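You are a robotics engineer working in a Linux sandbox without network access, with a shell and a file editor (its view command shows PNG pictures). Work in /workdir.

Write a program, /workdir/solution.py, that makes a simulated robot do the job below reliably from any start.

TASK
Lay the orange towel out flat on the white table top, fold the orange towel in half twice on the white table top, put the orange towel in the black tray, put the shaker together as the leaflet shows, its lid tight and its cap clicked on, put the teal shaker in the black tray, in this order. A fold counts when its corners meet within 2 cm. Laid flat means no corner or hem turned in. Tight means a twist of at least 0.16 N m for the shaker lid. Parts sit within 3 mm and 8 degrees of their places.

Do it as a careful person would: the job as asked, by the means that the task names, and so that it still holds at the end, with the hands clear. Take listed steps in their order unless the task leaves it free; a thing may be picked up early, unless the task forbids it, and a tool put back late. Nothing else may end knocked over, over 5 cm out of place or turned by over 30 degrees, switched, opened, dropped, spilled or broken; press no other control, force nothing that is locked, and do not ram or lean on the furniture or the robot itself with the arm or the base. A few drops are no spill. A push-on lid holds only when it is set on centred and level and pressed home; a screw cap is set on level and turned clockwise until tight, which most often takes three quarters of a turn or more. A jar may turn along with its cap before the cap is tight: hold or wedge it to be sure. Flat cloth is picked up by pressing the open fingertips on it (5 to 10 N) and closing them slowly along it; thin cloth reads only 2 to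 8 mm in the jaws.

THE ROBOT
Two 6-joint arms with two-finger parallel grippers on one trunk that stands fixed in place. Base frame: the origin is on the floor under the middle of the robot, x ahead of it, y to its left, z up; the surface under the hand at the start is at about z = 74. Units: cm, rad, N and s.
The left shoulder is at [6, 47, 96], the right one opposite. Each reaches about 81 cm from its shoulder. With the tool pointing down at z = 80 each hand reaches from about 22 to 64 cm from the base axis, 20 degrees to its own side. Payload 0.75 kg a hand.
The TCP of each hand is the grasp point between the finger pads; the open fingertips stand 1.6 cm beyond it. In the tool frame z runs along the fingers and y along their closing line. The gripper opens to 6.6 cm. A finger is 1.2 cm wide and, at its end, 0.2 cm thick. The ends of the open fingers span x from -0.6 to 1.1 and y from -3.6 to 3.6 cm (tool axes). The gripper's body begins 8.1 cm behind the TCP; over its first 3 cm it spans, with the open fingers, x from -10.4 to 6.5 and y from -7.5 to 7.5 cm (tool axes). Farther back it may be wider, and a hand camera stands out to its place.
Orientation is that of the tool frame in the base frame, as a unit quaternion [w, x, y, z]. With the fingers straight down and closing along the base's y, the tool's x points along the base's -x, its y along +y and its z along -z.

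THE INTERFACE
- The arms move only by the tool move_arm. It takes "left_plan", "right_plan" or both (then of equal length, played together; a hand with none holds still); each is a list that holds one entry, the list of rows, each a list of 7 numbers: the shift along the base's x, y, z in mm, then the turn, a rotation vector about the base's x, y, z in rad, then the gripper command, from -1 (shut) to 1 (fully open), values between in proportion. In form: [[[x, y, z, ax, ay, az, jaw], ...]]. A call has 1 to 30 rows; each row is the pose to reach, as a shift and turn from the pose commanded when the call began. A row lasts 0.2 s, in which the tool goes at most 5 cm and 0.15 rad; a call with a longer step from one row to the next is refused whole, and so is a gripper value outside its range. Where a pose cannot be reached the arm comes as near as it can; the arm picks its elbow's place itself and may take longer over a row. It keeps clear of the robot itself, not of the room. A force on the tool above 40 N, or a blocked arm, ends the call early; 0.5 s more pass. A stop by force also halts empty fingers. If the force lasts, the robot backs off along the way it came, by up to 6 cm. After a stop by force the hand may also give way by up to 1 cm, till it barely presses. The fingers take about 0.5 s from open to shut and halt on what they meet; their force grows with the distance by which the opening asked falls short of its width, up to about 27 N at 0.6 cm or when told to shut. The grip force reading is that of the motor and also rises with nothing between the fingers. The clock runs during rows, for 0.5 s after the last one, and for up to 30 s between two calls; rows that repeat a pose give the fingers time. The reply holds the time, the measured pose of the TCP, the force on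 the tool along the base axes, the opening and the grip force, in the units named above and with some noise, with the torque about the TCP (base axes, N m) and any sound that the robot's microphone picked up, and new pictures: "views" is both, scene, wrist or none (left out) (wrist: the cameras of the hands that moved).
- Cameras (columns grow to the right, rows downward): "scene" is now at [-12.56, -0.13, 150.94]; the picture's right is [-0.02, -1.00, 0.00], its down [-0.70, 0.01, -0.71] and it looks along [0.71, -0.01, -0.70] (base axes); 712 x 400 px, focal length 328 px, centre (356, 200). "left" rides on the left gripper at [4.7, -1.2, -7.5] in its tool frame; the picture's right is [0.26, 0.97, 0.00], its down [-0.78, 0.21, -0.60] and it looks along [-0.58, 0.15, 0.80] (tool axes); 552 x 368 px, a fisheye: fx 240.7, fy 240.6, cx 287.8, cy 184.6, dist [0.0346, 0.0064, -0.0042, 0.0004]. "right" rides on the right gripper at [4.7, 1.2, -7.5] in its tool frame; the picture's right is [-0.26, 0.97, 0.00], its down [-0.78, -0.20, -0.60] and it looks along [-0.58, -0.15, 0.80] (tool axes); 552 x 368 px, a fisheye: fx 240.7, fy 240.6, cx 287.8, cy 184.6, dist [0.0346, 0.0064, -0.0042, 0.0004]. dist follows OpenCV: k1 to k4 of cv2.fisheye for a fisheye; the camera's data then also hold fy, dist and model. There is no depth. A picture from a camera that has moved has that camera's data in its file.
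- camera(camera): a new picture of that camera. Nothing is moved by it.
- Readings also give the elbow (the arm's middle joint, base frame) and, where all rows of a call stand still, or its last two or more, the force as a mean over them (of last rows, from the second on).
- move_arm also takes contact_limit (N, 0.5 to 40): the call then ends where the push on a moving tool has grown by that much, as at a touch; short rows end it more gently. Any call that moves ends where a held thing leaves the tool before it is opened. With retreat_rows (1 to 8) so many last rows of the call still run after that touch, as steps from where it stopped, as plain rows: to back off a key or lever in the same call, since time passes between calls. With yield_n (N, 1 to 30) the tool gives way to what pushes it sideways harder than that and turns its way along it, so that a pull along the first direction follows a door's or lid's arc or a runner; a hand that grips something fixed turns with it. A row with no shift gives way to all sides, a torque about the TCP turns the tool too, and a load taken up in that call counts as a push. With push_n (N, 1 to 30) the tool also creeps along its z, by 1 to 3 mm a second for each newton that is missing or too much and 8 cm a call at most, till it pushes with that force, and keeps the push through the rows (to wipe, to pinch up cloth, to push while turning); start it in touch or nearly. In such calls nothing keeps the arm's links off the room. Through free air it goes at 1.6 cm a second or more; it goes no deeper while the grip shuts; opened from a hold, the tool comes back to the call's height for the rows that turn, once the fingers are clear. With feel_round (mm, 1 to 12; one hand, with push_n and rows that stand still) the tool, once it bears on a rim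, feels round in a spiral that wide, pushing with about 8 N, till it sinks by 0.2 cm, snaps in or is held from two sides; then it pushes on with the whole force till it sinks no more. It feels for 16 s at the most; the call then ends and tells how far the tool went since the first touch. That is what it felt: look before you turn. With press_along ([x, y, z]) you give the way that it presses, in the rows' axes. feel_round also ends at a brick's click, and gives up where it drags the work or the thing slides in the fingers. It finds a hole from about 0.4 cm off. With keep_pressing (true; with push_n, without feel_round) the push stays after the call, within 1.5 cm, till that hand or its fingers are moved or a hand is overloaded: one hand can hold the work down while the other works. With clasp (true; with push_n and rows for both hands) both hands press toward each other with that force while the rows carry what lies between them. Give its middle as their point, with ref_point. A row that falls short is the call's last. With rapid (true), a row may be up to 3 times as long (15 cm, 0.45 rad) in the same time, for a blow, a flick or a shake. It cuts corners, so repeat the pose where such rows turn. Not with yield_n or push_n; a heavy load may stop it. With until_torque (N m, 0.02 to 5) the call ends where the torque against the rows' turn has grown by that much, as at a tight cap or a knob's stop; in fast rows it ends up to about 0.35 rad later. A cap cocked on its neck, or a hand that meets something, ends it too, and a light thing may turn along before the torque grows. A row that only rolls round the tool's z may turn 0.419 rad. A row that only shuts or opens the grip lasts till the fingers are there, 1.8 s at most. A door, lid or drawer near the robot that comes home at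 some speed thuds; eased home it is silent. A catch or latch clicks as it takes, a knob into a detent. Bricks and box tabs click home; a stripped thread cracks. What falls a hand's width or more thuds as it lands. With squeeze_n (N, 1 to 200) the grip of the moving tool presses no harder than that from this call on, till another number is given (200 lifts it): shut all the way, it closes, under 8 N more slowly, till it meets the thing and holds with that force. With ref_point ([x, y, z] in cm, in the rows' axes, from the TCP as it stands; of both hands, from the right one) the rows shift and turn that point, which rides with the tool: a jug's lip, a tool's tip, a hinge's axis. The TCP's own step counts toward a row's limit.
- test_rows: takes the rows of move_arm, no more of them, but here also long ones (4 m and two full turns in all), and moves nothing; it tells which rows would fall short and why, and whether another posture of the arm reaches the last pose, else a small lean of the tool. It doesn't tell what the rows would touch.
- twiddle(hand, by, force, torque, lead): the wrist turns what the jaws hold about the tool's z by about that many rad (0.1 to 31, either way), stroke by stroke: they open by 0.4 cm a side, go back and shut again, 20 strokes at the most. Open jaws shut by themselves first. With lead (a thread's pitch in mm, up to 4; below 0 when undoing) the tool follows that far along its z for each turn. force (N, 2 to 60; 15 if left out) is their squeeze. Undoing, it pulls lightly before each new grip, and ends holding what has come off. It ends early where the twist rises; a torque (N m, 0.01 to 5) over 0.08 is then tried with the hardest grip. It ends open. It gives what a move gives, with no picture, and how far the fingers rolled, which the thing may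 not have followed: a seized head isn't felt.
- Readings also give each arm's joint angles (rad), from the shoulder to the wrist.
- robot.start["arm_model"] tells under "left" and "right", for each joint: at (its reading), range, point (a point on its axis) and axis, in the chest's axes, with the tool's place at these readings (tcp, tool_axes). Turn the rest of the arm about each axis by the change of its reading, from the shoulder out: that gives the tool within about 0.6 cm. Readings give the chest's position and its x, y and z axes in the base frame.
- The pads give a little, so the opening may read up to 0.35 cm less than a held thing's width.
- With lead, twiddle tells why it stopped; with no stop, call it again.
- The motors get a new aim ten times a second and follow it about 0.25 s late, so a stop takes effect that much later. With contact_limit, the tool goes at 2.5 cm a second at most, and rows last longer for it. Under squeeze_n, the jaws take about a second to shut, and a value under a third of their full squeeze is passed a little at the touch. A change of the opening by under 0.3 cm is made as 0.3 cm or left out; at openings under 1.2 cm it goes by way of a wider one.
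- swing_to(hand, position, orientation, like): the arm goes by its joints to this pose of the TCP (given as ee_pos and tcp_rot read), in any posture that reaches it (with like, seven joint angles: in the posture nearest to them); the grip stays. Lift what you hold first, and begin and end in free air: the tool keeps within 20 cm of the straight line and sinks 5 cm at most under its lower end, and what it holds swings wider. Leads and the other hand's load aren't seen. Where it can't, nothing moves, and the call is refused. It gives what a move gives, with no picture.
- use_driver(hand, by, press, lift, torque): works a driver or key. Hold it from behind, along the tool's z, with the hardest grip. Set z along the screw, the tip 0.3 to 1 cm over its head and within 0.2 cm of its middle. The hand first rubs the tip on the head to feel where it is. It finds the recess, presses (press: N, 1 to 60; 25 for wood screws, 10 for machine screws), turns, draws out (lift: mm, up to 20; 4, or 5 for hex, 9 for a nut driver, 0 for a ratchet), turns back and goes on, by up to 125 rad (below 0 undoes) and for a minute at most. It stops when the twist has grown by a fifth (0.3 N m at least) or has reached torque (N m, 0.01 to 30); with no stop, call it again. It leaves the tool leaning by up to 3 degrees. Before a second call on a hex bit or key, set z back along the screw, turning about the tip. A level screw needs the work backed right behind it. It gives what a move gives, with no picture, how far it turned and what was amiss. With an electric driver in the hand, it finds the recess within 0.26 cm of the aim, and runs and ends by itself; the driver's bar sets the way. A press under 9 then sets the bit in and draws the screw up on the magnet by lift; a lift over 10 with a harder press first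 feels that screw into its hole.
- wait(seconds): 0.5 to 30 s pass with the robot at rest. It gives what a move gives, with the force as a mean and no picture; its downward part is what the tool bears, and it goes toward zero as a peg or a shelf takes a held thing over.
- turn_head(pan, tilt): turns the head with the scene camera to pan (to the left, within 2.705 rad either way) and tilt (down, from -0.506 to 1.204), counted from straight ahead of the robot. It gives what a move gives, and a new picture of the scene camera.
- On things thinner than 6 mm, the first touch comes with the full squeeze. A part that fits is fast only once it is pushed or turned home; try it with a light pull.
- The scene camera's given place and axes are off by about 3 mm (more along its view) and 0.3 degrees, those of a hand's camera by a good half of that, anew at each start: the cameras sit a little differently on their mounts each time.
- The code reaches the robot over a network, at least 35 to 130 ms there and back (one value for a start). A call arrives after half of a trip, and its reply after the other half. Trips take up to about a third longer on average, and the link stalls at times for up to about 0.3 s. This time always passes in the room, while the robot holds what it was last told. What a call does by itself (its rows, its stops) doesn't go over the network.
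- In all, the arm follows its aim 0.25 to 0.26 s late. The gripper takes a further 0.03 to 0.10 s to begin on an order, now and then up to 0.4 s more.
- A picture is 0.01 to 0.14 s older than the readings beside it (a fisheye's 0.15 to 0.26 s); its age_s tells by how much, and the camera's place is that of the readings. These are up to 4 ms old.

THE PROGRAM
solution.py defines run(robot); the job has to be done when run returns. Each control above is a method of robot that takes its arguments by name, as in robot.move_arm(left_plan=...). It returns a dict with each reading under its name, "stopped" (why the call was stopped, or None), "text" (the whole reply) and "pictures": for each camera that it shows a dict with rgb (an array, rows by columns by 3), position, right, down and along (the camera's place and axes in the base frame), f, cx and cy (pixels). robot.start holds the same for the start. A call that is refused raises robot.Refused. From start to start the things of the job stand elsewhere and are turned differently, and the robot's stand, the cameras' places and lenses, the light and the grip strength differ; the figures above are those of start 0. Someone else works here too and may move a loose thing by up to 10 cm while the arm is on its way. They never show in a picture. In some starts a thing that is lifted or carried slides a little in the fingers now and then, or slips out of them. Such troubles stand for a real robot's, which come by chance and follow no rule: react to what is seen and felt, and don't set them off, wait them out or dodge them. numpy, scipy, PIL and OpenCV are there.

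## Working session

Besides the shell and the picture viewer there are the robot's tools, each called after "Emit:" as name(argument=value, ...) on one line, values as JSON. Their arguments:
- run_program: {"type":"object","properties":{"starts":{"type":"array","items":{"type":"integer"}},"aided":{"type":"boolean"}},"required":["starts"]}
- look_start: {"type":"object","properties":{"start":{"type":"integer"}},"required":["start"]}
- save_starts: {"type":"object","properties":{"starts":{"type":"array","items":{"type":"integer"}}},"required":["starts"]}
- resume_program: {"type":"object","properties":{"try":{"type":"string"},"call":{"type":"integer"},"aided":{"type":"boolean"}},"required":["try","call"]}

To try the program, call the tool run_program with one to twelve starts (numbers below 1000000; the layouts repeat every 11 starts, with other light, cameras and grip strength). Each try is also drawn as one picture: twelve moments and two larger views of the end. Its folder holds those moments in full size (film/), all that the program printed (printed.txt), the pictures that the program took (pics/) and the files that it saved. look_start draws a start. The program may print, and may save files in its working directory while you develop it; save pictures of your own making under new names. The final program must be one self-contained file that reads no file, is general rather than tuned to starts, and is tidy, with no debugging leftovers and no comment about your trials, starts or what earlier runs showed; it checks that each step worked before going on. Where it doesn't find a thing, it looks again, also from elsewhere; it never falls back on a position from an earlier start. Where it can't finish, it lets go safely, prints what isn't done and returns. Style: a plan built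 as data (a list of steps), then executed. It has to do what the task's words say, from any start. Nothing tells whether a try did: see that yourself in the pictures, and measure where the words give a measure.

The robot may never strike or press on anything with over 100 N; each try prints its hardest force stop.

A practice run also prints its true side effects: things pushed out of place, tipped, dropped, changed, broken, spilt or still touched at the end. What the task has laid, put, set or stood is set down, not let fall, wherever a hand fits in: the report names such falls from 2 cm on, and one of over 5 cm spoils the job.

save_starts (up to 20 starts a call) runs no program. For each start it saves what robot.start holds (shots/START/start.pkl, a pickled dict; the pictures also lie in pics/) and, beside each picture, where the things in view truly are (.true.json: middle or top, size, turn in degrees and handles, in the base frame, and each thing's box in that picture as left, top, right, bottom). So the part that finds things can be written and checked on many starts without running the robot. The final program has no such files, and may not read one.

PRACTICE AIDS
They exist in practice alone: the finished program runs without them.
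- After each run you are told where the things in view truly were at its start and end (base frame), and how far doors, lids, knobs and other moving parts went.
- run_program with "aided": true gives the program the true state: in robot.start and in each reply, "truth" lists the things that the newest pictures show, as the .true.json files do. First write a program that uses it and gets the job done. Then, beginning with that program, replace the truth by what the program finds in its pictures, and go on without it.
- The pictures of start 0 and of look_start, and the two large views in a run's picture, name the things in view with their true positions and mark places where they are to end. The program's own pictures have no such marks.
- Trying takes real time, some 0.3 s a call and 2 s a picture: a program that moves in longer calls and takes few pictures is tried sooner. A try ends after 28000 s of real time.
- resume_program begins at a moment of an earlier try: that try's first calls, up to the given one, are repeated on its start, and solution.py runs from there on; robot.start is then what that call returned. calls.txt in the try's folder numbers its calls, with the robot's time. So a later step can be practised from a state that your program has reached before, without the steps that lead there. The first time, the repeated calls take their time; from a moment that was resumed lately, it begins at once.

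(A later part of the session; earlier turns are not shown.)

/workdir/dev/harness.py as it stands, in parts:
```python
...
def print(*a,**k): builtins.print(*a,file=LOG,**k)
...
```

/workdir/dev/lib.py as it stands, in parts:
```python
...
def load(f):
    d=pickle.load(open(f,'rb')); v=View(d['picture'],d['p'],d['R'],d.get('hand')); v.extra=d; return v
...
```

```bash
cd /workdir && cat src/e_parts.py src/f_towel.py src/i_plan.py
```

```text
# ---------------------------------------------------------------- picking and placing parts

def grip_pose(part, foot, R):
    """Where the TCP is when the fingertips hold the part standing at `foot`."""
    across = 0.0 if part is LID else PAD          # the lid is to turn about the tool's own axis
    middle = foot + (part.tips + 0.4) * UP - R @ [across, 0.0, TIP - 0.4]
    return middle + max(0.0, foot[2] + part.tips - lowest_tip(middle, R, 0.0)) * UP


def gape(part):
    return min(part.width + (1.6 if part is STRAINER else 2.4), FULL_OPENING)


def grip_axes(bench, part, foot):
    """The most upright tool that reaches the part and leaves the hand room, or None."""
    arm = bench.rig.left
    outward = arm.outward(foot)
    yaws = outward + np.arange(-80, 81, 10)
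    if part is RING:              # the fingers close on it clear of its eye
        yaws = bench.eye + np.r_[np.arange(-40, 41, 10), np.arange(140, 221, 10)]
    options = []
    for lean in range(0, 34, 3):
        for yaw in yaws:
            R = tool(yaw, lean, outward)
            p = grip_pose(part, foot, R)
            if abs(wrap(yaw - outward)) < (100 if lean == 0 or part is RING else 25) and all(
                    arm.reaches(p + up * UP, R, 0.6) for up in (0, 6)):
                room = min(bench.hand_room(p + up * UP, R, FULL_OPENING, but=(part,)) for up in (0, 4))
                if room > 0.7:
                    options.append((min(room, 2.0) - 0.004 * abs(wrap(yaw - outward)), R))
        if options:
            return max(options, key=lambda option: option[0])[1]
    return None


def holds(arm, part):
    return part.width - 0.7 < arm.opening < part.width + 0.4


def approach(bench, part):
    """Bring the open hand just over the part, following it if it has moved; give the grip pose."""
    rig, arm = bench.rig, bench.rig.left
    foot, stage, R = bench.places[part], 0, None
    for _ in range(8):
        if stage < 2:
            R = grip_axes(bench, part, foot)
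        if R is None:
            raise Trouble(f"the hand cannot get at the {part.name}")
        p = grip_pose(part, foot, R)
        over = (part.height - part.tips + (3.5 if stage == 0 else 0.7)) * UP
        if stage == 0:
            bench.go(arm, p + over, R, opening=FULL_OPENING)
        else:
            rig.settle(arm, p + over, R, within=0.15)
        seen = bench.spot_again(part, rig.look(arm))
        if seen is None:
            return None
        shift, foot = norm(seen - foot), seen
        if stage and shift < 0.5:
            return grip_pose(part, foot, R), R
        stage = 0 if shift > 2.0 else stage + 1
    return None


def pick(job, part):
    """Take a part off the table with the left hand and lift it a little."""
    rig, bench, arm = job.rig, job.bench, job.rig.left
    for _ in range(5):
        find_loose(job)
        if part not in bench.places:
            raise Trouble(f"the {part.name} is not to be found")
        pose = approach(bench, part)
        if pose is None:
            del bench.places[part]
            continue
        p, R = pose
        rig.move(arm, at(p, arm.p[2]), R, opening=gape(part))
        if rig.sink(arm, p, R):
            rig.grip([arm], 0.0, rows=3, squeeze_n=200)
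            held = arm.R.T @ (bench.places[part] - arm.p), arm.R.T
            if holds(arm, part) and rig.move(arm, arm.p + 1.5 * UP, speed=5) and holds(arm, part):
                del bench.places[part]
                job.held = (part, *held)
                return
        rig.grip([arm], FULL_OPENING, rows=3)
        rig.move(arm, p + (part.height - part.tips + 4) * UP, R)
    raise Trouble(f"the {part.name} could not be picked up")


def carry(job, p, R, speed=10.0):
    """Take the held part to a pose of the hand, no higher than the things in between ask."""
    rig, bench, arm = job.rig, job.bench, job.rig.left
    part, foot, axes = job.held
    rim = foot + part.extent * Part.CIRCLE[::4] @ axes.T
    for height in np.arange(max(arm.p[2], p[2]), 112, 1.0):
        ends = [(at(arm.p, height), arm.R), (at(p, height), R)]
        if all(min(bench.hand_room(*pose, part.width), bench.room(pose[0] + rim @ pose[1].T).min()) > 0.9
               for pose in glide(ends, 30)[1:-2]):
            break
    if not rig.follow({arm: ends + [(p, R)]}, speed=speed) or not holds(arm, part):
        raise Trouble(f"the {part.name} slipped from the fingers")


def put_down(job, spot, R):
    """Stand the held part on the table."""
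    rig, bench, arm = job.rig, job.bench, job.rig.left
    part, foot, _ = job.held
    p = spot - R @ foot
    carry(job, p + 1.5 * UP, R)
    rig.move(arm, p - 0.25 * UP, R, speed=2, free=False)
    rig.grip([arm], gape(part), rows=4)
    job.held = None
    bench.places[part] = spot
    rig.move(arm, p + (part.height - part.tips + 1.0) * UP, R, speed=5)
    rig.move(arm, arm.p + 2.5 * UP, R, opening=FULL_OPENING)
    if bench.spot_again(part, rig.look(arm)) is None:
        del bench.places[part]


def turned_for(job, spot, wanted=0.0):
    """The held part's tool, turned about the upright so as to reach the spot with room, or None.

    It turns by `wanted` if it can.
    """
    bench, arm = job.bench, job.rig.left
    part, foot, _ = job.held
    swing = wrap(arm.outward(spot) - arm.outward(arm.p))
    options = []
    for extra in range(-90, 91, 15):
        R = turn(UP, swing + extra) @ arm.R
        p = spot - R @ foot
        if -R[:, 0] @ heading(arm.outward(spot)) > -0.5 and all(arm.reaches(p + up * UP, R, 0.3) for up in (0, 7)):
            options.append((min(bench.hand_room(p, R, FULL_OPENING), 2.0) - 0.004 * abs(swing + extra - wanted), R))
    return max(options, key=lambda option: option[0], default=(0, None))[1]


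def parking(bench, part, leaving=()):
    """Free spots beside the towel's stretch, the best first: the bottle's far out, the others' clear of the bottle."""
    points = bench.grid.points[bench.inset > part.extent + 1.2]
    reach = np.linalg.norm((points - bench.rig.left.kin.shoulder)[..., :2], axis=-1)
    room = bench.room(points, but=(part, *leaving)) - part.extent
    beside = bench.off_zone(points) - part.extent
    cost = 30 * np.maximum(3.0 - beside, 0) + 60 * np.maximum(1.0 - room, 0)
    if part is BOTTLE:
        cost += 3 * np.maximum(9.0 - beside, 0) + np.maximum(2.5 - room, 0) ** 2 - 0.1 * points[:, 0]
        cost += 1000 * (reach > 57.0)
    else:
        cost += np.maximum(4.0 - room, 0) ** 2 + 0.3 * np.maximum(6.0 - beside, 0) + 0.08 * abs(points[:, 0] - 31)
        cost += 1000 * (reach > 55.0) + np.maximum(reach + part.extent - 50.0, 0)
        if BOTTLE in bench.places:
            cost += 10 * np.maximum(12.5 - np.linalg.norm(points - bench.places[BOTTLE], axis=-1), 0)
        if BOTTLE in in_the_way(bench, PARTS):
            kept = parking(bench, BOTTLE, in_the_way(bench, PARTS))[0]
            cost += 20 * np.maximum(part.extent + BOTTLE.radius + 1.5 - np.linalg.norm(points - kept, axis=-1), 0)
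    return points[np.argsort(cost)]


def in_the_way(bench, parts, share=1.0):
    """Those of the parts that lack this share of the distance which they are to keep from the towel's stretch."""
    return [part for part, foot in bench.places.items()
            if part in parts and bench.off_zone(foot) < part.radius + share * (7.0 if part is BOTTLE else 2.3)]


def find_loose(job):
    """Look around until all loose parts are found."""
    for _ in range(3):
        missing = [part for part in job.loose() if part not in job.bench.places]
        if missing:
            job.bench.find_parts(job.bench.look_around(), missing)


def make_room(job, parts=PARTS):
    """Stand these parts clear of the stretch that the towel needs, the bottle as late as may be."""
    bench, parts = job.bench, list(parts)
    find_loose(job)
    while in_the_way(bench, parts):
        part = min(in_the_way(bench, parts),
                   key=lambda p: (grip_axes(bench, p, bench.places[p]) is None, p is BOTTLE, -p.extent))
        parts.remove(part)
        pick(job, part)
        set_aside(job)
        find_loose(job)


def set_aside(job):
    for spot in parking(job.bench, job.held[0])[:3000:25]:
        R = turned_for(job, spot)
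        if R is not None:
            return put_down(job, spot, R)
    raise Trouble(f"there is no place for the {job.held[0].name}")


# ---------------------------------------------------------------- seeing the towel

CLOTH = 0.45              # the thickness of the towel
WORK = Grid((22, 80), (-62, 42), 0.2)


class Corner:
    """A square corner of the towel's outline, with the two hems that leave it."""

    def __init__(self, point, hems, flaw):
        self.point, self.hems, self.flaw = point, hems, flaw
        self.inward = unit(hems[0] + hems[1])


def line_through(points):
    middle = points.mean(0)
    way = np.linalg.eigh((points - middle).T @ (points - middle))[1][:, -1]
    return middle, way, float(np.sqrt((np.cross(points - middle, way) ** 2).sum(1).mean()))


def crossing(a, a_way, b, b_way):
    return a + a_way * np.cross(b - a, b_way)[2] / np.cross(a_way, b_way)[2]


class Outline:
    """The towel's silhouette in one view, as if it all lay at one height."""

    def __init__(self, bench, view, grid=WORK, height=CLOTH):
        labels, z = labelled(view), TABLE + height
        self.grid = grid
        orange = (grid.seen(view, labels == ORANGE, z) > 0.5).astype(np.uint8)
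        warmth = cv2.GaussianBlur(grid.seen(view, view.rgb @ [1.0, 0.0, -1.0], z), (0, 0), 1.0)
        warmer = 2 * warmth > cv2.dilate(warmth, disc(5)) + cv2.erode(warmth, disc(5))
        self.cells = ndimage.binary_fill_holes(largest(
            cv2.erode(orange, disc(1)) | cv2.dilate(orange, disc(2)) & warmer))
        self.area = self.cells.sum() * grid.step ** 2
        self.points, self.true = np.zeros((0, 3)), np.zeros(0, bool)
        if self.area > 10:
            cells = self.cells.astype(np.uint8)
            self.points = grid.place(cv2.findContours(cells, cv2.RETR_EXTERNAL, cv2.CHAIN_APPROX_NONE)[0][0][:, 0])
            on_table, on_tray = (grid.seen(view, cv2.erode(np.isin(labels, hiding, invert=True).astype(np.uint8), disc(3)), z)
                                 for hiding in ((BLACK, TEAL, HIDDEN), (TEAL, HIDDEN)))
            in_sight = np.where(bench.off_tray(grid.points) < 1.5, on_tray, on_table)
            self.true = grid.value(np.pad(in_sight[2:-2, 2:-2], 2), self.points) > 0.9

    def corners(self, hem=4.5):
        """The square corners whose two hems run straight over open table."""
        count, span = len(self.points), int(hem / self.grid.step / 1.1)
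        if count < 4 * span:
            return []
        before, after = (unit(np.roll(self.points, k, 0) - self.points) for k in (span, -span))
        sharp = (before * after).sum(1) - 9 * (np.cross(before, after)[:, 2] > 0)
        found = []
        for k in np.nonzero((sharp == ndimage.maximum_filter1d(sharp, span, mode="wrap")) & (sharp > -0.6))[0]:
            stretches = [(k + way * np.arange(span // 5, span)) % count for way in (-1, 1)]
            if min(self.true[s].mean() for s in stretches) < 0.6:
                continue
            (a, a_way, a_rough), (b, b_way, b_rough) = (line_through(self.points[s[self.true[s]]]) for s in stretches)
            if abs(a_way @ b_way) > 0.55:
                continue
            point = crossing(a, a_way, b, b_way)
            hems = unit([a - point, b - point])
            blunt = np.linalg.norm(self.points - point, axis=1).min()
            flaw = 1.5 * abs(hems[0] @ hems[1]) + 3 * max(a_rough, b_rough) + 0.7 * blunt
            if all(norm(point - other.point) > 2 for other in found):
                found.append(Corner(point, hems, flaw))
        return found

    def tip(self, way, near=None):
        """The spot of the outline that sticks out farthest this way, taken as a corner; None if none is seen."""
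        points = self.points[self.true]
        if near is not None:
            points = points[np.linalg.norm(points - near, axis=1) < 7]
        if len(points) < 10:
            return None
        point = points[np.argmax(points @ way)]
        square = [corner for corner in self.corners() if norm(corner.point - point) < 2 and corner.flaw < 1.2]
        if square:
            return square[0]
        cloth = self.grid.points[self.cells]
        inward = bearing((cloth[np.linalg.norm(cloth - point, axis=1) < 5] - point).mean(0))
        return Corner(point, [heading(inward - 45), heading(inward + 45)], 2.0)

    def edge(self, point, way):
        """Where the outline ends this way, on the line through this point; None if that is not seen."""
        points = self.points[self.true] - at(point, TABLE)
        along = points @ way
        along = along[(abs(np.cross(points, way)[:, 2]) < 1.2) & (abs(along) < 4)]
        return at(point, TABLE) + np.percentile(along, 80) * way if len(along) > 4 else None

    def rectangle(self):
        """The four-sided figure that fits the outline, near left corner first, then clockwise from above."""
        if self.area < 100:
            return None
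        box = self.grid.place(cv2.boxPoints(cv2.minAreaRect(cv2.findNonZero(self.cells.astype(np.uint8)))))
        middle = box.mean(0)
        box = np.array(sorted(box, key=lambda p: -(bearing(p - middle) - 179) % 360))
        points = self.points[self.true]
        for band in (2.0, 0.8):
            lines = []
            for a, b in zip(box, np.roll(box, -1, 0)):
                along, off = (points - a) @ unit(b - a), abs(np.cross(points - a, unit(b - a))[:, 2])
                near = points[(off < band) & (along > 1) & (along < norm(b - a) - 1)]
                lines.append(line_through(near)[:2] if len(near) > 15 else (a, unit(b - a)))
            box = np.array([crossing(*lines[k - 1], *lines[k]) for k in range(4)])
        return box

    def four_corners(self):
        """The corners of that figure as the outline itself shows them; None where it shows no square one."""
        box, corners = self.rectangle(), self.corners()
        return [min((corner for corner in corners if norm(corner.point - point) < 4 and corner.flaw < 1.2),
                    key=lambda corner: corner.flaw, default=None) for point in box] if box is not None else [None] * 4

    def box(self):
        """The places of the four corners, or None unless all are seen."""
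        corners = self.four_corners()
        return np.array([corner.point for corner in corners]) if all(corners) else None


def hanging(scene, point, facing):
    """The towel where it hangs in the upright plane through this point: spots, which are cloth, their brightness."""
    across, up = np.meshgrid(np.arange(-24, 24, 0.2), np.arange(TABLE - point[2] - 4, 0, 0.2))
    spots = point + across[..., None] * np.cross(UP, facing) + up[..., None] * UP
    pixels = scene.project(spots)
    cloth = scene.sample(largest(labelled(scene) == ORANGE).astype(np.float32), pixels) > 0.5
    return spots, cloth, np.log(scene.sample(scene.rgb[..., 0].astype(np.float32), pixels) + 1)


def front_flap(scene, middle):
    """To which side (+1 left, -1 right) the front one of the two flaps under the taut diagonal hangs.

    The front flap's hem runs on as a line beyond the notch between the two tips.
    """
    _, cloth, light = hanging(scene, middle, heading(0))
    low = np.where(cloth.any(0), cloth.argmax(0), len(cloth))
    half = len(low) // 2
    tips = np.array([np.argmin(low[:half]), half + np.argmin(low[half:])])
    notch = tips[0] + np.argmax(low[tips[0]:tips[1] + 1])
    if low[notch] - low[tips].max() < 10:
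        return 1 if np.argmin(low) > half else -1
    rise, run = np.gradient(cv2.GaussianBlur(light, (0, 0), 1.0))
    inside = cv2.erode(cloth.astype(np.uint8), disc(4))

    def line(way, offset):
        (dx, dy, _), steps = heading(way), np.arange(8, 45)
        cells = [low[notch] + steps * dy + offset * dx, notch + steps * dx - offset * dy]
        return abs(ndimage.map_coordinates((rise * dx - run * dy) * inside, cells, order=1).mean())

    strengths = [max(line(bearing([notch - tip, low[notch] - low[tip]]) + off, offset)
                     for off in range(-12, 13, 2) for offset in range(-3, 4)) for tip in tips]
    return 1 if strengths[1] > strengths[0] else -1


# ---------------------------------------------------------------- the plan

class Job:
    """The robot, the bench, and how far the work has got."""

    def __init__(self, robot):
        self.rig = Rig(robot)
        self.bench = Bench(self.rig)
        self.twists = {}          # arm: how far its hand is turned against the corner that it holds
        self.relaid = 0           # how often in a row the towel was laid anew from a hem
        self.held = None          # the part in the left hand, its foot and its axes in the tool frame
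        self.fitted = []
        self.mouth = None         # the bottle's mouth in the frame of the right hand, which holds it
        self.eye = None           # the bearing that the ring's eye is to have
        self.empty = None         # how bright the empty bottle's floor looks
        self.screwed = 0.0        # how far the lid has been turned
        self.twist = 0.0          # the twist that it took in the end

    def loose(self):
        return [part for part in PARTS if part not in self.fitted]


def parts_found(job):
    find_loose(job)
    return all(part in job.bench.places for part in PARTS)


def has_room(job):
    return parts_found(job) and not in_the_way(job.bench, PARTS, 0.6)


def drop_part(job):
    """Stand the part that the left hand still holds on the table, and open that hand."""
    rig, arm = job.rig, job.rig.left
    if job.held and holds(arm, job.held[0]):
        set_aside(job)
    job.held = None
    rig.grip([arm], FULL_OPENING, rows=4)
    job.bench.rise(arm)


# A step is tried until its check holds, and `tidy` frees the hands after a try that broke off.
# If a failed try has also undone the step before, the work goes back to the step numbered `back`.
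Step = collections.namedtuple("Step", "name do check tidy tries back", defaults=(4, None))


def fitting(part):
    return Step(f"put the {part.name} in its place", functools.partial(fit, part=part),
                functools.partial(sits, part=part), drop_part)


PLAN = [
    Step("find the table, the tray and the parts", calibrate, parts_found, drop_part, 2),
    Step("clear a stretch of the table", make_room, has_room, drop_part, 12),
    Step("lay the towel out flat", spread, is_flat, drop_cloth, 20),
    Step("fold the towel lengthwise", fold_lengthwise, is_strip, drop_cloth, 8, back=1),
    Step("fold the towel crosswise", fold_crosswise, is_folded, drop_cloth, 6, back=1),
    Step("put the towel in the tray", stow_towel, towel_in_tray, drop_cloth, 4, back=1),
    Step("stand the bottle within reach of both hands", stand_bottle, at_site, drop_part),
    fitting(BALL),
    fitting(RING),
    fitting(STRAINER),
    fitting(LID),
    Step("screw the lid tight", screw_lid, lid_is_tight, drop_part, 3),
    fitting(CAP),
    Step("put the shaker in the tray", stow_shaker, shaker_in_tray, drop_shaker, 3),
]


def attempt(job, *actions):
    """Do these in turn; give what the last one tells, or None if one of them breaks off."""
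    try:
        return [action(job) for action in actions][-1]
    except Trouble as trouble:
        print(f"trouble: {trouble}")
        return None


def execute(job, plan, index=0):
    """Work through the plan; give the steps that are not done."""
    tried = collections.Counter()
    while index < len(plan) and tried[index] < plan[index].tries:
        step = plan[index]
        tried[index] += 1
        if attempt(job, step.do, step.check):
            print(f"done: {step.name}")
            index += 1
        else:
            attempt(job, step.tidy)
            if step.back is not None and not attempt(job, plan[index - 1].check):
                index = step.back
    return plan[index:]


def clear_hands(job):
    if has_bottle(job):
        release_bottle(job)
    job.bench.park(*job.rig.arms)


def run(robot):
    job = Job(robot)
    left_over = execute(job, PLAN)
    attempt(job, clear_hands)
    for step in left_over:
        print(f"not done: {step.name}")
```

```bash
cd /workdir && cat src/h_shaker.py; cat dev/common.py dev/harness.py dev/x12.py
```

```text
# ---------------------------------------------------------------- building the shaker

# part: how high its foot is over the table where it meets the bottle, and where it sits
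SEATS = {BALL: (15.0, 14.3), RING: (15.0, 12.75), STRAINER: (15.0, 14.2), LID: (15.1, 14.35), CAP: (18.35, 17.25)}
HOPS = [(0.0, 0)] * 2 + [(0.15, way) for way in (0, 180, 90, 270)] + [(0.3, way) for way in (45, 225, 135, 315)]
THREAD = (0.7, 9.4)       # the lid goes down by so many cm, in so many rad
TIGHT = 0.175             # N m
WAIST, CHEST = 7.0, 10.0  # how high the bottle is held while it is built, and while it is carried


def site(bench):
    """Where the shaker is built: the left hand reaches it from above, the right one from the side."""
    return zone_point(bench, 7.0, 8.0, 0.0)


def print_bearing(view, foot):
    """The bearing at which the bottle's column of figures stands."""
    bearings, heights = bearing(view.p - foot) + np.arange(-66, 67), np.arange(2.05, 12.5, 0.1)
    wall = foot + BOTTLE.radius * np.array([heading(b) for b in bearings]) + heights[:, None, None] * UP
    red = view.sample(view.rgb[..., 0].astype(np.float32), view.project(wall))
    figures = np.cos(2 * np.pi * (heights - 3.1) / 2.09) @ (red - ndimage.gaussian_filter1d(red, 10, axis=0))
    return float(bearings[np.argmax(ndimage.gaussian_filter1d(figures, 13, mode="constant"))])


def stand_bottle(job):
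    """Stand the bottle at the site, its figures turned to where the right hand will come from."""
    bench, spot = job.bench, site(job.bench)
    make_room(job, PARTS[1:])
    for _ in range(3):
        bench.park()
        scene, wanted = job.rig.scene(), 0.0
        if BOTTLE in bench.places and bench.spot_again(BOTTLE, scene) is not None:
            wanted = wrap(job.rig.right.outward(spot) + 170 - print_bearing(scene, bench.places[BOTTLE]))
            if at_site(job) and abs(wanted) < 35:
                return
        pick(job, BOTTLE)
        R = turned_for(job, spot, wanted)
        if R is None:
            raise Trouble("the bottle cannot be stood where the shaker is to be built")
        put_down(job, spot, R)


def at_site(job):
    return BOTTLE in job.bench.places and norm(job.bench.places[BOTTLE] - site(job.bench)) < 3


def side_pose(arm, foot, height, back=0.0):
    """The hand lying nearly level, round the bottle's body or so far short of it."""
    outward = arm.outward(foot)
    R = tool(outward, 80 - 1.7 * np.clip(height - WAIST, 0, 3))
    return foot + height * UP - PAD * R[:, 0] - back * heading(outward), R


def hold_bottle(job):
    """Take the standing bottle from the side with the right hand, and press it onto the table."""
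    rig, bench, arm = job.rig, job.bench, job.rig.right
    for _ in range(4):
        find_bottle(job)
        foot = bench.places[BOTTLE]
        if arm.q[4] > 0:
            bench.go(arm, side_pose(arm, foot, 23, 11)[0], tool(arm.outward(foot), 35), opening=FULL_OPENING)
            rig.swing(arm, *side_pose(arm, foot, 23, 11))
        for back in (8, 8, 4):
            rig.settle(arm, *side_pose(arm, foot, WAIST, back), within=0.15)
            view = rig.look(arm)
            before, foot = foot, bench.spot_again(BOTTLE, view)
            print('   right sees', foot, foot is not None and BOTTLE.match(view, foot))
            if foot is None or back == 4 and norm(foot - before) > 1.0:
                break
            if back == 8:
                job.eye = print_bearing(view, foot) + 78.5
        else:
            rig.settle(arm, *side_pose(arm, foot, WAIST), within=0.15, speed=4)
            if clasp_bottle(job):
                rig.steer(arm, arm.bearing_down(6.0), 4)
                return
        release_bottle(job)
        bench.park(arm)
    raise Trouble("the right hand does not get hold of the bottle")


def find_bottle(job):
    bench = job.bench
    if BOTTLE not in bench.places or LID not in job.fitted and bench.spot_again(BOTTLE, job.rig.scene()) is None:
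        if not bench.find_parts(bench.look_around(), [BOTTLE]):
            raise Trouble("the bottle is not to be found")


def clasp_bottle(job):
    job.rig.grip([job.rig.right], 0.0, rows=5, squeeze_n=200)
    return has_bottle(job)


def has_bottle(job):
    return job.rig.right.holding and abs(job.rig.right.opening - 2 * BOTTLE.radius) < 0.4


def open_round_bottle(job):
    rig, arm = job.rig, job.rig.right
    rig.steer(arm, arm.bearing_down(0.0), 3)
    rig.grip([arm], FULL_OPENING, rows=6)


def release_bottle(job):
    arm = job.rig.right
    open_round_bottle(job)
    job.rig.move(arm, arm.p - 7 * heading(arm.outward(arm.p)), speed=5)


def bottle_foot(job):
    """The table point under the mouth of the held bottle."""
    return at(job.rig.right.p + job.rig.right.R @ job.mouth, TABLE)


def seat_of(job, part):
    """How high the part's foot is once it is on."""
    sunk = THREAD[0] * min(job.screwed / THREAD[1], 1.0) if part is LID else 0.0
    return 0.0 if part is BOTTLE else SEATS[part][1] - sunk


def look_from_above(job, height=BOTTLE.height):
    """The left hand's view of the bottle's top, from where it brings the parts."""
    arm, foot = job.rig.left, job.bench.places[BOTTLE]
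    R = tool(arm.outward(foot))
    job.bench.go(arm, foot + (height + 2.5) * UP - R @ TIPS, R, opening=FULL_OPENING)
    return job.rig.look(arm)


def look_inside(job):
    """How bright the bottle's floor is, seen straight down its mouth, against the table."""
    arm, foot = job.rig.left, bottle_foot(job)
    R = tool(arm.outward(foot) + 80)
    job.bench.go(arm, foot + 27.5 * UP - R @ (arm.camera_p - [0.8, 0, 0]), R)
    view = job.rig.look(arm)
    green = view.rgb[..., 1].astype(np.float32)
    floor = foot + 2 * UP + np.linspace(0.3, 1.8, 8)[:, None, None] * Part.CIRCLE
    return float(view.sample(green, view.project(floor)).mean() / np.median(green[labelled(view) == WHITE]))


def steady_bottle(job):
    """Have the right hand hold the bottle, and the left hand's camera find its top."""
    bench, right = job.bench, job.rig.right
    if not has_bottle(job):
        make_room(job, [part for part in job.loose() if part is not BOTTLE])
        bench.park()
        hold_bottle(job)
    elif job.fitted[-1:] == [STRAINER]:       # it hides the mouth, and lies in it with some play
        return
    top = next(part for part in (LID, STRAINER, BOTTLE) if part in job.fitted + [BOTTLE])
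    foot = seat_of(job, top)
    view = look_from_above(job, foot + top.height)
    seen = top.fit(view, bench.places[BOTTLE] + foot * UP, reach=0.8, fine=0.01)[0]
    print('   top', top.name, seen, top.match(view, seen))
    if top.match(view, seen)[0] < 0.6:
        raise Trouble("the bottle's top is not to be made out")
    bench.places[BOTTLE] = at(seen, TABLE)
    job.mouth = right.R.T @ (at(seen, TABLE + BOTTLE.height) - right.p)


def sight_held(job, adopt=True):
    """Find how the part sits between the fingers: the view, its foot, and by how much it has tipped."""
    arm, (part, foot, axes) = job.rig.left, job.held
    view, (p, R) = job.rig.look(arm), arm.pose()
    shifts = np.c_[R.T, np.zeros((3, 3))]
    tipping = np.r_[-np.cross(0.3 * R[:, 1], part.tips * UP), 0.3 * R[:, 1]]
    plain = part.fit(view, p + R @ foot, R @ axes, shifts[:2], reach=0.7, fine=0.01)
    slid = part.fit(view, *plain, np.vstack([shifts, tipping]), reach=1.0, fine=0.01)
    tipped = np.degrees(norm(logm(slid[1] @ plain[1].T)))
    print('   in hand', part.name, foot, R.T @ (plain[0] - p), R.T @ (slid[0] - p), 'tipped %.1f' % tipped,
          np.array([part.match(view, *plain), part.match(view, *slid)]).ravel())
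    best = slid if part.match(view, *slid)[0] > part.match(view, *plain)[0] + 0.04 else plain
    if adopt:
        if part.match(view, *best)[0] < (0.4 if part is BALL else 0.55):
            raise Trouble(f"the {part.name} does not sit well in the fingers")
        job.held = (part, R.T @ (best[0] - p), R.T @ best[1])
    return view, best[0], tipped


def level(job, R):
    """This tool, tipped so that the held part stands upright."""
    return expm(np.cross(R @ job.held[2][:, 2], UP)) @ R


def bring(job, part):
    """Fetch a part and hold it up beside the bottle's mouth; give the tool's axes for putting it on."""
    rig, bench, arm = job.rig, job.bench, job.rig.left
    pick(job, part)
    outward = arm.outward(bottle_foot(job))
    beside = bottle_foot(job) + 12.5 * heading(outward + 90)
    R = turn(UP, outward - bearing(-arm.R[:, 0])) @ arm.R
    carry(job, beside + 1.5 * UP - R @ job.held[1], R)
    view, foot, _ = sight_held(job)
    if part is RING:
        swing = wrap(job.eye - ring_eye(view, foot))
        R = turn(UP, np.clip(swing, -165, 165)) @ R
    carry(job, beside + (SEATS[part][0] + 2.5) * UP - R @ job.held[1], R)
    sight_held(job)
    return R


def set_on(job, R):
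    """Lower the held part onto its seat, trying again a hair to each side if it stops short."""
    rig, arm, part = job.rig, job.rig.left, job.held[0]
    entry, seat = SEATS[part]

    def pose(height):
        axes = level(job, R)
        return bottle_foot(job) + height * UP + hop - axes @ job.held[1], axes

    def lower(heights, lag):
        for height in heights:
            rig.creep(arm, *pose(height))
            if not holds(arm, part):
                raise Trouble(f"the {part.name} slipped from the fingers")
            print('     miss %.2f' % height, arm.p - pose(height)[0])
            if arm.p[2] > pose(height)[0][2] + lag:
                return False
        return True

    for distance, way in HOPS:
        hop = distance * heading(way)
        for _ in range(3):
            rig.move(arm, *pose(entry + 2.6), speed=6)
            lower(entry + np.array([2.0, 1.5, 1.0, 0.55]), 1.0)
            if norm((arm.p - pose(entry)[0])[:2]) < 0.1:
                break
        entered = lower(entry + np.array([0.15, -0.25, -0.6]), 0.4)
        T(job, 'entry', part.name)
        if entered and part is RING:
            entered = sight_held(job, adopt=False)[2] < 7.0
        if entered:
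            lower(np.linspace(entry - 0.6, seat - (0.0 if part is BALL else 0.35), 2 + int(2 * (entry - seat)))[1:], 0.55)
            T(job, 'seat', part.name); print('     short', arm.p[2] - pose(seat)[0][2])
            if arm.p[2] < pose(seat)[0][2] + 0.4:
                return
        rig.move(arm, at(arm.p, pose(entry + 2.6)[0][2]), speed=3)
        sight_held(job)
    raise Trouble(f"the {part.name} does not go on")


def leave(job):
    """Let go of the part that sits on the bottle."""
    rig, arm, part = job.rig, job.rig.left, job.held[0]
    if part is not BALL:
        rig.steer(arm, arm.bearing_down(2.0), 3)
    rig.grip([arm], gape(part), rows=4)
    job.held = None
    rig.move(arm, at(arm.p, TABLE + SEATS[part][0] + part.height + TIP + 1.0), speed=4)


def roll(job, angle, speed=0.12, **options):
    """Turn only the left wrist, to this angle; less is clockwise."""
    arm = job.rig.left
    return job.rig.steer(arm, np.r_[arm.aim[:5], angle], 1 + int(abs(angle - arm.aim[5]) / speed), **options)


def stroke(job):
    """Turn the gripped lid on; tell the twist that it ends with, over that of its free run."""
    rig, arm = job.rig, job.rig.left
    free = [0.11]
    while arm.q[5] > -2.3:
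        before = arm.q[5]
        ran = roll(job, max(before - 0.6, -2.6), 0.05, until_torque=0.25)
        job.screwed += before - arm.q[5]
        twists = [rig.reply["left_moment"][2]]
        if ran and twists[0] < np.mean(free) + 0.1:
            free.append(twists[0])
            continue
        for _ in range(5):
            roll(job, arm.aim[5] - 0.04, 0.02)
            twists.append(rig.reply["left_moment"][2])
        print('     twists', twists, 'free %.3f' % np.mean(free), 'screwed %.2f' % job.screwed)
        if np.mean(twists[2:]) - np.mean(free) > TIGHT:
            return np.mean(twists[2:]) - np.mean(free)
    return 0.0


def screw_lid(job):
    """Turn the lid clockwise by its spout, stroke by stroke, until it resists."""
    rig, arm = job.rig, job.rig.left
    steady_bottle(job)
    for _ in range(5):
        roll(job, 2.6)
        R = tool(bearing(-arm.R[:, 0]))
        p = grip_pose(LID, bottle_foot(job) + seat_of(job, LID) * UP, R)
        rig.move(arm, p + 1.8 * UP, R, opening=gape(LID))
        if rig.sink(arm, p, R) and rig.grip([arm], 0.0, rows=4) and holds(arm, LID):
            rig.steer(arm, arm.bearing_down(7.0), 3)
            before, job.twist = job.screwed, stroke(job)
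            T(job, 'stroke', 'lid', 'ring')
            if job.twist and job.screwed < 0.6 * THREAD[1]:       # it binds too early: it is cocked
                roll(job, 2.6, 0.05)
                job.screwed, job.twist = before, 0.0
        rig.grip([arm], gape(LID), rows=3)
        rig.move(arm, p + 2.5 * UP, R=tool(bearing(-arm.R[:, 0])), speed=5)
        if job.twist:
            break
    roll(job, 0.0)


def lid_is_tight(job):
    return job.twist > TIGHT and sits(job, LID)


def press_cap(job):
    rig, arm = job.rig, job.rig.left
    for force in (10, 15, 20, 25, 30):
        if "snap" not in rig.heard:
            rig.steer(arm, arm.bearing_down(force), 5); T(job, 'press%d' % force, 'cap')
    if "snap" not in rig.heard:
        raise Trouble("the cap does not click")


def fit(job, part):
    """Put the next part on the bottle."""
    steady_bottle(job)
    if part is BALL and job.empty is None:
        job.empty = look_inside(job)
    R = bring(job, part)
    job.rig.heard = ""
    set_on(job, R)
    if part is CAP:
        press_cap(job)
    leave(job)


def sits(job, part):
    """Whether the left hand's camera shows the part in its place."""
    if part is BALL:
        full = look_inside(job); print('   floor %.3f %.3f' % (job.empty, full))
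        there = full > job.empty + 0.01
    else:
        seat = bottle_foot(job) + seat_of(job, part) * UP
        view = look_from_above(job, max(BOTTLE.height, seat_of(job, part) + part.height))
        seen = part.fit(view, seat, reach=0.6)[0]
        print('   sits', part.name, seen - seat, np.r_[part.match(view, seat), part.match(view, seen)])
        there = norm(seen - seat) < 0.45 and part.match(view, seen)[0] > 0.5
    if there and part not in job.fitted:
        job.fitted.append(part)
    return there


def tray_spot(job):
    """The spot in the far half of the tray that lies clearest of its rim and of the towel."""
    bench, scene = job.bench, job.rig.scene()
    bench.follow_tray(scene)
    grid = Grid.around(bench.tray[0], 22, 0.25)
    towel = grid.seen(scene, labelled(scene) == ORANGE, TABLE + 2.5) > 0.5
    towel = cv2.morphologyEx(towel.astype(np.uint8), cv2.MORPH_OPEN, disc(2))
    room = np.minimum(ndimage.distance_transform_edt(1 - towel) * grid.step, -bench.off_tray(grid.points) - 1.0)
    own = (grid.points - bench.tray[0]) @ turn(UP, bench.tray[1])
    score = np.where(own[..., 0] > 6, np.minimum(room, 5.5) + 0.02 * own[..., 0] - 0.01 * abs(own[..., 1]), -9)
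    best = np.unravel_index(np.argmax(score), room.shape)
    print('   tray', bench.tray, 'spot', grid.points[best], room[best])
    return grid.points[best] + TRAY_FLOOR * UP


def stow_shaker(job):
    """Carry the shaker by its body to the free end of the tray."""
    rig, bench, arm = job.rig, job.bench, job.rig.right

    def carry_along(points):
        going = rig.follow({arm: [side_pose(arm, point, grasp) for point in points]}, speed=7)
        bench.places[BOTTLE] = at(arm.p + PAD * arm.R[:, 0], TABLE)
        if not going or not has_bottle(job):
            raise Trouble("the shaker slipped from the fingers")

    bench.park()
    if not has_bottle(job):
        hold_bottle(job)
    start = at(arm.p + PAD * arm.R[:, 0], TABLE)
    open_round_bottle(job)
    rig.settle(arm, *side_pose(arm, start, CHEST), speed=3, within=0.15)
    if not clasp_bottle(job):
        raise Trouble("the right hand lost the shaker")
    T(job, 'regrip', 'ring')
    grasp, spot = arm.p[2] - TABLE, tray_spot(job)
    way = np.linspace(start, at(spot, TABLE), 13)
    carry_along(way + np.where(bench.off_tray(way) > 10, 1.5, 5.0)[:, None] * UP)
    T(job, 'over', 'ring')
    middle = bench.tray[0]
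    again = tray_spot(job)
    if norm(bench.tray[0] - middle) > 2.5:
        spot = again
        carry_along([at(spot, TABLE + 5.0)])
    carry_along([spot + 1.0 * UP])
    rig.move(arm, *side_pose(arm, spot - 0.7 * UP, grasp), speed=2, free=False)
    T(job, 'down', 'ring')
    release_bottle(job)


def shaker_in_tray(job):
    view, foot = job.rig.look(job.rig.right), job.bench.places[BOTTLE] + TRAY_FLOOR * UP
    foot = BOTTLE.fit(view, foot)[0]
    print('   stands', foot, BOTTLE.match(view, foot))
    job.bench.park()
    job.bench.find_tray(job.rig.scene())
    return min(BOTTLE.match(view, foot)) > 0.5 and job.bench.off_tray(foot) < -BOTTLE.radius


def drop_shaker(job):
    """Stand the shaker down if the right hand still holds it, and take that hand away."""
    arm = job.rig.right
    if has_bottle(job):
        foot = at(arm.p + PAD * arm.R[:, 0], TABLE)
        job.rig.move(arm, *side_pose(arm, foot, min(arm.p[2] - TABLE, CHEST - 0.7)), speed=2, free=False)
    release_bottle(job)
def show(r):
    if isinstance(r,dict): return {a.side:show(c) for a,c in r.items()}
    return r if np.isscalar(r) or r is None else (r.point[:2].round(1).tolist(),round(bearing(r.inward)),float(round(r.flaw,2)))
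def tw(job, tag):
    rig=job.rig; v=_scene(rig); t = rig.robot.truth['orange towel']; keep(v, tag + '_scene', truth=t); c=np.array(t['own_corners'])
    print('>>',tag, 'c%d'%rig.robot.n, t['own_corners'], t['lies_open'], t['top_z'], 'open', rig.left.opening, rig.right.opening); return c
def traced(name):
    f=globals()[name]
    def g(job,*a,**k):
        r=f(job,*a,**k); print(name,'->',show(r)); tw(job,name); return r
    globals()[name]=g
for n in ('trail','stretch','lay_tips'): traced(n)
_pu=pinch_up
def pinch_up(job,pinches):
    _pu(job,pinches); print('PINCH',[(a.side[0],p.layers,p.spot[:2].round(1).tolist(),float(p.rolls[1]),int(np.degrees(np.arccos(-p.R[2,2]))),round(p.opening,1),a.opening) for a,p in pinches.items()]); tw(job,'pinch_up')
def gaps(job):
    c=np.array(job.rig.robot.truth['orange towel']['own_corners'])[:,:2]
    return np.sort([norm(a-b) for a,b in itertools.combinations(c,2)])
_me=measures
def measures(b,*a):
    print('   box',None if b is None else (b[:,:2].round(1).tolist(),sides(b))); return _me(b,*a)
_ex=Flap.excess
def excess(s,b,v):
    e=_ex(s,b,v); t=s.arm.tips
    print('     K',s.arm.side[0],s.corner[:2],'radius %.2f excess %.2f'%(s.radius,e),'tips',t,b.rig.robot.truth.get('orange towel',{}).get('own_corners')); return e
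Flap.excess=excess
_lg=let_go
def let_go(job,*a,**k): print('   tips',*[x.tips for x in a[0]]); tw(job,'before_let_go'); _lg(job,*a,**k); tw(job,'let_go')
LOOSE=[]
def logged(step):
    name=getattr(step.do,'__name__',None) or step.do.keywords['part'].name
    def check(job):
        ok=step.check(job); tw(job,name) if name in('spread','fold_lengthwise','fold_crosswise','stow_towel') else T(job,name,name)
        line='CHECK %s %s c%d t%.0f'%(name,ok,job.rig.robot.n,job.rig.reply.get('time',0))
        if name in('fold_lengthwise','fold_crosswise','stow_towel'): line+=' gaps %s'%gaps(job)[:2 if name=='fold_lengthwise' else 6]
        if name=='spread': line+=' open %s'%job.rig.robot.truth['orange towel']['lies_open']
        print(line)
        if ok or name in LOOSE: mark(job,name)
        return ok or name in LOOSE
    return step._replace(check=check)
def steps(job,first=0,last=99):
    print('LEFT',[s.name for s in execute(job,[logged(s) for s in PLAN[:last+1]],first)])
def variant(robot,n): return int(round(100*robot.start['left_ee_pos'][0]))%n
def run(robot):
    try: main(robot)
    except Exception: print(traceback.format_exc()); builtins.print(traceback.format_exc().splitlines()[-1])
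def T(job,tag,*names):
    keep(_scene(job.rig),tag+'_scene'); t=job.rig.robot.truth
    print('>>',tag,'c%d'%job.rig.robot.n,' | '.join('%s %s z%s y%d t%d'%(n.split()[-1],true_foot(t[n])[:2],t[n]['foot_top_z'][0],t[n]['yaw'],t[n]['tilt']) for n in NAMES if n in t and (NAMES[n].name in names or NAMES[n] is BOTTLE)),'L',job.rig.left.tips,job.rig.left.opening,'R',job.rig.right.p,'F',job.rig.reply['left_ft_force'])


# ================= development harness =================
import pickle, os, time, traceback
np.set_printoptions(precision=2, suppress=True, linewidth=170)
import builtins
LOG=open('log.txt','w',buffering=1) if os.path.basename(os.getcwd())!='workdir' else None
def print(*a,**k): builtins.print(*a,file=LOG,**k)
class Spy:
    def __init__(s, robot, n=0): s.robot = robot; s.Refused = robot.Refused; s.start = robot.start; s.n = n; s.truth = {}; s.note(robot.start)
    def note(s, r):
        for t in r.get('truth', []): s.truth[t['name']] = t
    def __getattr__(s, name):
        if name.startswith('__'): raise AttributeError(name)
        def f(**k):
            s.n += 1
            r = getattr(s.robot, name)(**k); s.note(r)
            if r.get('stopped'): print('   [%d] %s STOPPED: %s' % (s.n, name, r['stopped']))
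            known = ('time', 'left_', 'right_', 'chest', 'head', 'left joints', 'right joints', 'taken', 'stopped', 'stops so far')
            extra = [l for l in r['text'].split('\n') if not l.startswith(known)]
            if extra: print('   [%d] %s: %s' % (s.n, name, ' | '.join(extra)[:500]))
            return r
        return f
def checkpoint(obj, rig, name):
    spy = rig.robot; rig.robot = None; reply = rig.reply; rig.reply = None
    with open('ck_%s.pkl' % name, 'wb') as f: Pk(f).dump((obj, spy.n))
    rig.robot = spy; rig.reply = reply
    print('== checkpoint', name, 'call', spy.n, 't', reply.get('time'), 'real %.0f' % (time.time() - T0))
class Pk(pickle.Pickler):
    def persistent_id(s, o):
        if isinstance(o, Part): return o.name.upper()
        return o.__name__ if (isinstance(o, type) or callable(o)) and globals().get(getattr(o, '__name__', '')) is o and getattr(o, '__module__', '') == __name__ else None
class Unp(pickle.Unpickler):
    def persistent_load(s, n): return globals()[n]
def restore(path): return Unp(open('/workdir/runs/' + path, 'rb')).load()
SHOT = [0]
def keep(view, name, **extra):
    SHOT[0] += 1; os.makedirs('v', exist_ok=True); base = 'v/%03d_%s' % (SHOT[0], name)
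    cv2.imwrite(base + '.png', view.rgb[:, :, ::-1])
    pickle.dump(dict(picture={k: v for k, v in view.picture.items()}, p=view.p, R=view.R, hand=view.hand, **extra), open(base + '.pkl', 'wb'))
    return view
T0 = time.time()
NAMES={'teal shaker':BOTTLE,'whisk ball':BALL,'carry ring':RING,'yellow strainer':STRAINER,'shaker lid':LID,'spout cap':CAP}
def true_foot(t):
    c=at(t['centre'],t['foot_top_z'][0])
    return c-1.2*heading(t['yaw']) if t['name']=='carry ring' else c
def report(job):
    T=job.rig.robot.truth
    for n,part in NAMES.items():
        f=job.bench.places.get(part)
        print('   ',part.name,f,'score %.2f'%getattr(part,'score',-1),'err',None if f is None or n not in T else (f-true_foot(T[n]))[:2],'tilt',T.get(n,{}).get('tilt'))
    print('    tray',job.bench.tray,T.get('black tray'))
def resume(robot, path):
    job,n=restore(path); job.rig.robot=Spy(robot,n); job.rig.reply=robot.start; return job
def mark(job,name): checkpoint(job,job.rig,name)
_look=Rig.look; _scene=Rig.scene
def look(s,arm): return keep(_look(s,arm),'%s_c%d'%(arm.side,s.robot.n))
def scene(s,picture=None): return _scene(s,picture) if picture is not None else keep(_scene(s),'scene_c%d'%s.robot.n)
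Rig.look=look; Rig.scene=scene
def resume_auto(robot, name='spread'):
    """Load the checkpoint of the try whose calls.txt has this time."""
    import glob
    t='%.1f s'%robot.start['time']; found=[]
    for path in sorted(glob.glob('/workdir/runs/*/ck_%s.pkl'%name)):
        d=os.path.dirname(path)
        if not os.path.exists(d+'/calls.txt'): continue
        ns=[int(l.split()[0]) for l in open(d+'/calls.txt') if ' %s '%t in l]
        if not ns: continue
        try: job,n=Unp(open(path,'rb')).load()
        except Exception: continue
        found.append((sum(norm(a.q-np.array(robot.start[a.side+'_joint angles'])[a.kin.used]) for a in job.rig.arms),path,ns[-1],n,job))
    miss,path,n1,n,job=min(found,key=lambda f:f[:2])
    job.rig.robot=Spy(robot,n1); job.rig.reply=robot.start; print('resumed',path,n1,n,miss)
    if miss>1e-3:
        for arm in job.rig.arms: arm.read(robot.start); arm.loosen()
    return job
FILM=[0]
_call=Rig.call
def call(s,name,**k):
    r=_call(s,name,**k); n=s.robot.n
    TR.write('%d %s t%.1f '%(n,name,r['time'])+' '.join('%s tips %s z %s o %.2f F %s'%(a.side[0],a.tips,a.R[:,2],a.opening,r[a.side+'_ft_force']) for a in s.arms)+'\n')
    if FILM[0] and name in('move_arm','twiddle'):
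        for a in s.arms:
            if a.side+'_plan' in k or k.get('hand')==a.side: keep(_look(s,a),'film_%s_c%d'%(a.side,n))
        keep(_scene(s),'film_scene_c%d'%n)
        for w in FILM[1:]:
            t=s.robot.truth.get(w,{}); print('   film c%d'%n,w,t.get('own_corners') or {k:t.get(k) for k in('centre','yaw','tilt')},t.get('top_z',''),' '.join('%s %s o%.2f'%(a.side[0],a.tips,a.opening) for a in s.arms))
    return r
Rig.call=call
TR=open('trace.txt','w',buffering=1) if LOG else None
VAR=[dict(ASIDE=1.5,LEANS1=(0,14,28),END1=1.4,OPEN1=3.5,ROWS1=6,OUT1=1.0),
     dict(ASIDE=1.5,LEANS1=(30,45,35),END1=2.4,OPEN1=5.5,ROWS1=2,OUT1=1.0),
     dict(ASIDE=4.5,LEANS1=(50,50,30),END1=1.4,OPEN1=4.5,ROWS1=6,OUT1=1.0),
     dict(ASIDE=3.0,LEANS1=(30,45,35),END1=1.4,OPEN1=5.0,ROWS1=6,OUT1=0.0)]
def closeups(job,tag):
    rig=job.rig; t=rig.robot.truth['orange towel']; c=np.array(t['own_corners']); mid=np.array(t.get('centre',c.mean(0))[:2])
    groups=[(rig.left,c[c[:,1]>mid[1]]),(rig.right,c[c[:,1]<=mid[1]])] if tag=='f1' else [(rig.right,c)]
    for arm,g in groups:
        if not len(g): continue
        p=at(g.mean(0),TABLE); yaw=bearing(mid-p[:2])
        if tag=='f1': yaw=-45*arm.sign
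        if abs(wrap(yaw-arm.outward(p)))>140: yaw=arm.outward(p)+140*np.sign(wrap(yaw-arm.outward(p)))
        job.bench.go(arm,*arm.touching(p-1.5*heading(yaw)+6.5*UP,yaw),opening=FULL_OPENING)
        keep(_look(rig,arm),'close_%s_%s'%(tag,arm.side),truth=t)
def main(robot):
    job=Job(Spy(robot)); steps(job,0,1); rig=job.rig; L=[logged(s) for s in PLAN]
    import re; m=re.search(r'start(\d+)',os.getcwd()); k=int(m.group(1)) if m else variant(robot,4); print('cwd',os.getcwd(),k)
    def go(i):
        ok=attempt(job,L[i].do,L[i].check)
        if not ok: attempt(job,L[i].tidy)
        return ok
    def late(m=0): return rig.reply.get('time',0)>1330-m
    while not late(100):
        globals().update(ASIDE=1.5)
        if not go(2): continue
        k+=1; globals().update(VAR[k%4]); globals().update(LEAN3=(25,42)[k//2%2]); print('VARIANT',k%4,LEAN3)
        if go(3) is None: continue
        attempt(job,lambda j: closeups(j,'f1'))
        if gaps(job)[1]>3.0: continue
        for _ in range(3):
            r=go(4)
            if r is not None or gaps(job)[1]>3.0 or gaps(job)[2]<38: break
        if r is None: continue
        attempt(job,lambda j: closeups(j,'f2'))
        if gaps(job)[5]>4.0: continue
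        for _ in range(3):
            r=go(5)
            if r is not None or gaps(job)[5]>4.0: break
        if r is not None: attempt(job,lambda j: closeups(j,'f3'))
    attempt(job,clear_hands)
```

```bash
cd /workdir && for d in runs/048_start*; do echo $d $(grep -m1 "CHECK spread True" $d/log.txt) $(grep -m1 "CHECK make_room True" $d/log.txt); done; cat tmp/f1.py tmp/f2.py; python3 - <<'E'
import pickle,glob
f=sorted(glob.glob('/workdir/runs/048_start30/v/*close_f2*.pkl'))[0]
print(pickle.load(open(f,'rb'))['truth'])
E
tail -30 runs/048_start30/printed.txt | cut -c1-400
```

```text
runs/048_start22 CHECK spread True c321 t632 open 1.0 CHECK make_room True c122 t233
runs/048_start23 CHECK spread True c318 t652 open 1.0 CHECK make_room True c118 t231
runs/048_start24 CHECK spread True c285 t553 open 1.0 CHECK make_room True c135 t247
runs/048_start25 CHECK spread True c276 t514 open 1.0 CHECK make_room True c161 t277
runs/048_start26 CHECK spread True c275 t547 open 0.99 CHECK make_room True c160 t301
runs/048_start27 CHECK spread True c340 t680 open 1.0 CHECK make_room True c116 t225
runs/048_start28 CHECK spread True c614 t1286 open 1.0 CHECK make_room True c122 t237
runs/048_start29 CHECK spread True c270 t532 open 0.98 CHECK make_room True c120 t228
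runs/048_start30 CHECK spread True c267 t549 open 1.0 CHECK make_room True c122 t234
runs/048_start31 CHECK spread True c308 t584 open 0.99 CHECK make_room True c161 t280
runs/048_start32 CHECK spread True c257 t496 open 1.0 CHECK make_room True c143 t263
runs/048_start33 CHECK spread True c322 t660 open 1.0 CHECK make_room True c121 t237
import sys,glob,re,numpy as np
run=sys.argv[1]; want=sys.argv[2]
for d in sorted(glob.glob('/workdir/runs/%s_start*'%run)):
    on=False
    for l in open(d+'/log.txt'):
        if l.startswith('VARIANT'):
            on=l.split()[1] in want
            if on: print('\n'+d[-2:],'v'+l.split()[1],end=' '); K={'l':[],'r':[]}
        if not on: continue
        if l.startswith('PINCH'): print('P',[x[-1] for x in eval(l[6:])],end=' ')
        if l.startswith('     K'):
            w=re.findall(r'-?[\d.]+',l); K[l.split()[1]].append('%.1f:%.1f'%(float(w[2]),float(w[3])))
        if l.startswith(('>> before_let','trouble')) and K:
            print('L',*K['l'],'| R',*K['r'],end=' '); K=None
        if l.startswith(('>> before_let','>> let_go')):
            c=np.array(eval(l[l.index('[['):l.index(']]')+2])); o=[]
            for s in(1,-1):
                g=c[np.argsort(-s*c[:,1])[:2]]; g=g[np.argsort(g[:,2])]; o.append('(%.1f %.1f z%.1f)'%(*(g[1]-g[0])[:2],g[1,2]-74))
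            print('\n      ',l.split()[1][:6],l.split()[2],*o,end=' ')
        if l.startswith(('CHECK','trouble')): on=False; print(l.strip()[:22] if l[0]=='t' else '',end='')
import sys,glob,re,numpy as np
np.set_printoptions(precision=1,suppress=True,linewidth=200)
run=sys.argv[1]
def C(l): return np.array(eval(l[l.index('[['):l.index(']]')+2]))
def rel(c,o): return ' '.join('%s(%.1f %.1f z%.1f)'%(n,*(c[k]-c[o[0]])[:2],c[k,2]-74) for n,k in zip('BCD',o[1:]))
for d in sorted(glob.glob('/workdir/runs/%s_start*'%run)):
    on=False; L=open(d+'/log.txt').read().split('\n')
    for i,l in enumerate(L):
        if l.startswith('>> fold_lengthwise'):
            c=C(l); g=np.argsort(-c[:,1]); a=sorted(g[:2],key=lambda k:c[k,2]); b=sorted(g[2:],key=lambda k:-c[k,2]); o=a+b
            on=max(np.linalg.norm((c[a[0]]-c[a[1]])[:2]),np.linalg.norm((c[b[0]]-c[b[1]])[:2]))<3; K=[]
            if on: print('\n'+d[-2:],'B-A',(c[o[1]]-c[o[0]])[:2],'C-D',(c[o[2]]-c[o[3]])[:2],end=' ')
        if not on: continue
        if l.startswith('PINCH'):
            p=eval(l[6:])[0]
            if p[1]==1: on=False; continue
            print('P',p[1:],end=' ')
        if l.startswith('     K'): w=re.findall(r'-?[\d.]+',l); print('%.1f:%.1f'%(float(w[2]),float(w[3])),end=' ')
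        if l.startswith('   tips'): print('tips',l[8:],end=' ')
        if l.startswith(('>> before_let','>> let_go','>> pinch_up')) : print('\n      ',l.split()[1][:6],l.split()[2],'A',C(l)[o[0]],rel(C(l),o),end=' ')
        if l.startswith('   box'): print('sides',l[l.rindex('['):-2],end=' ')
        if l.startswith('trouble'): print('<%s>'%l[9:30],end=' ')
{'name': 'orange towel', 'centre': [38.3, -9.5, 75.2], 'corners': [[30.6, 1.0, 74.3], [31.7, -21.2, 74.8], [46.5, -20.2, 75.3], [45.1, 1.7, 74.3]], 'top_z': 77.4, 'own_corners': [[30.7, 1.1, 74.9], [31.1, 0.7, 75.5], [31.5, 0.2, 76.3], [30.6, 1.0, 74.3]], 'lies_open': 0.27}
```

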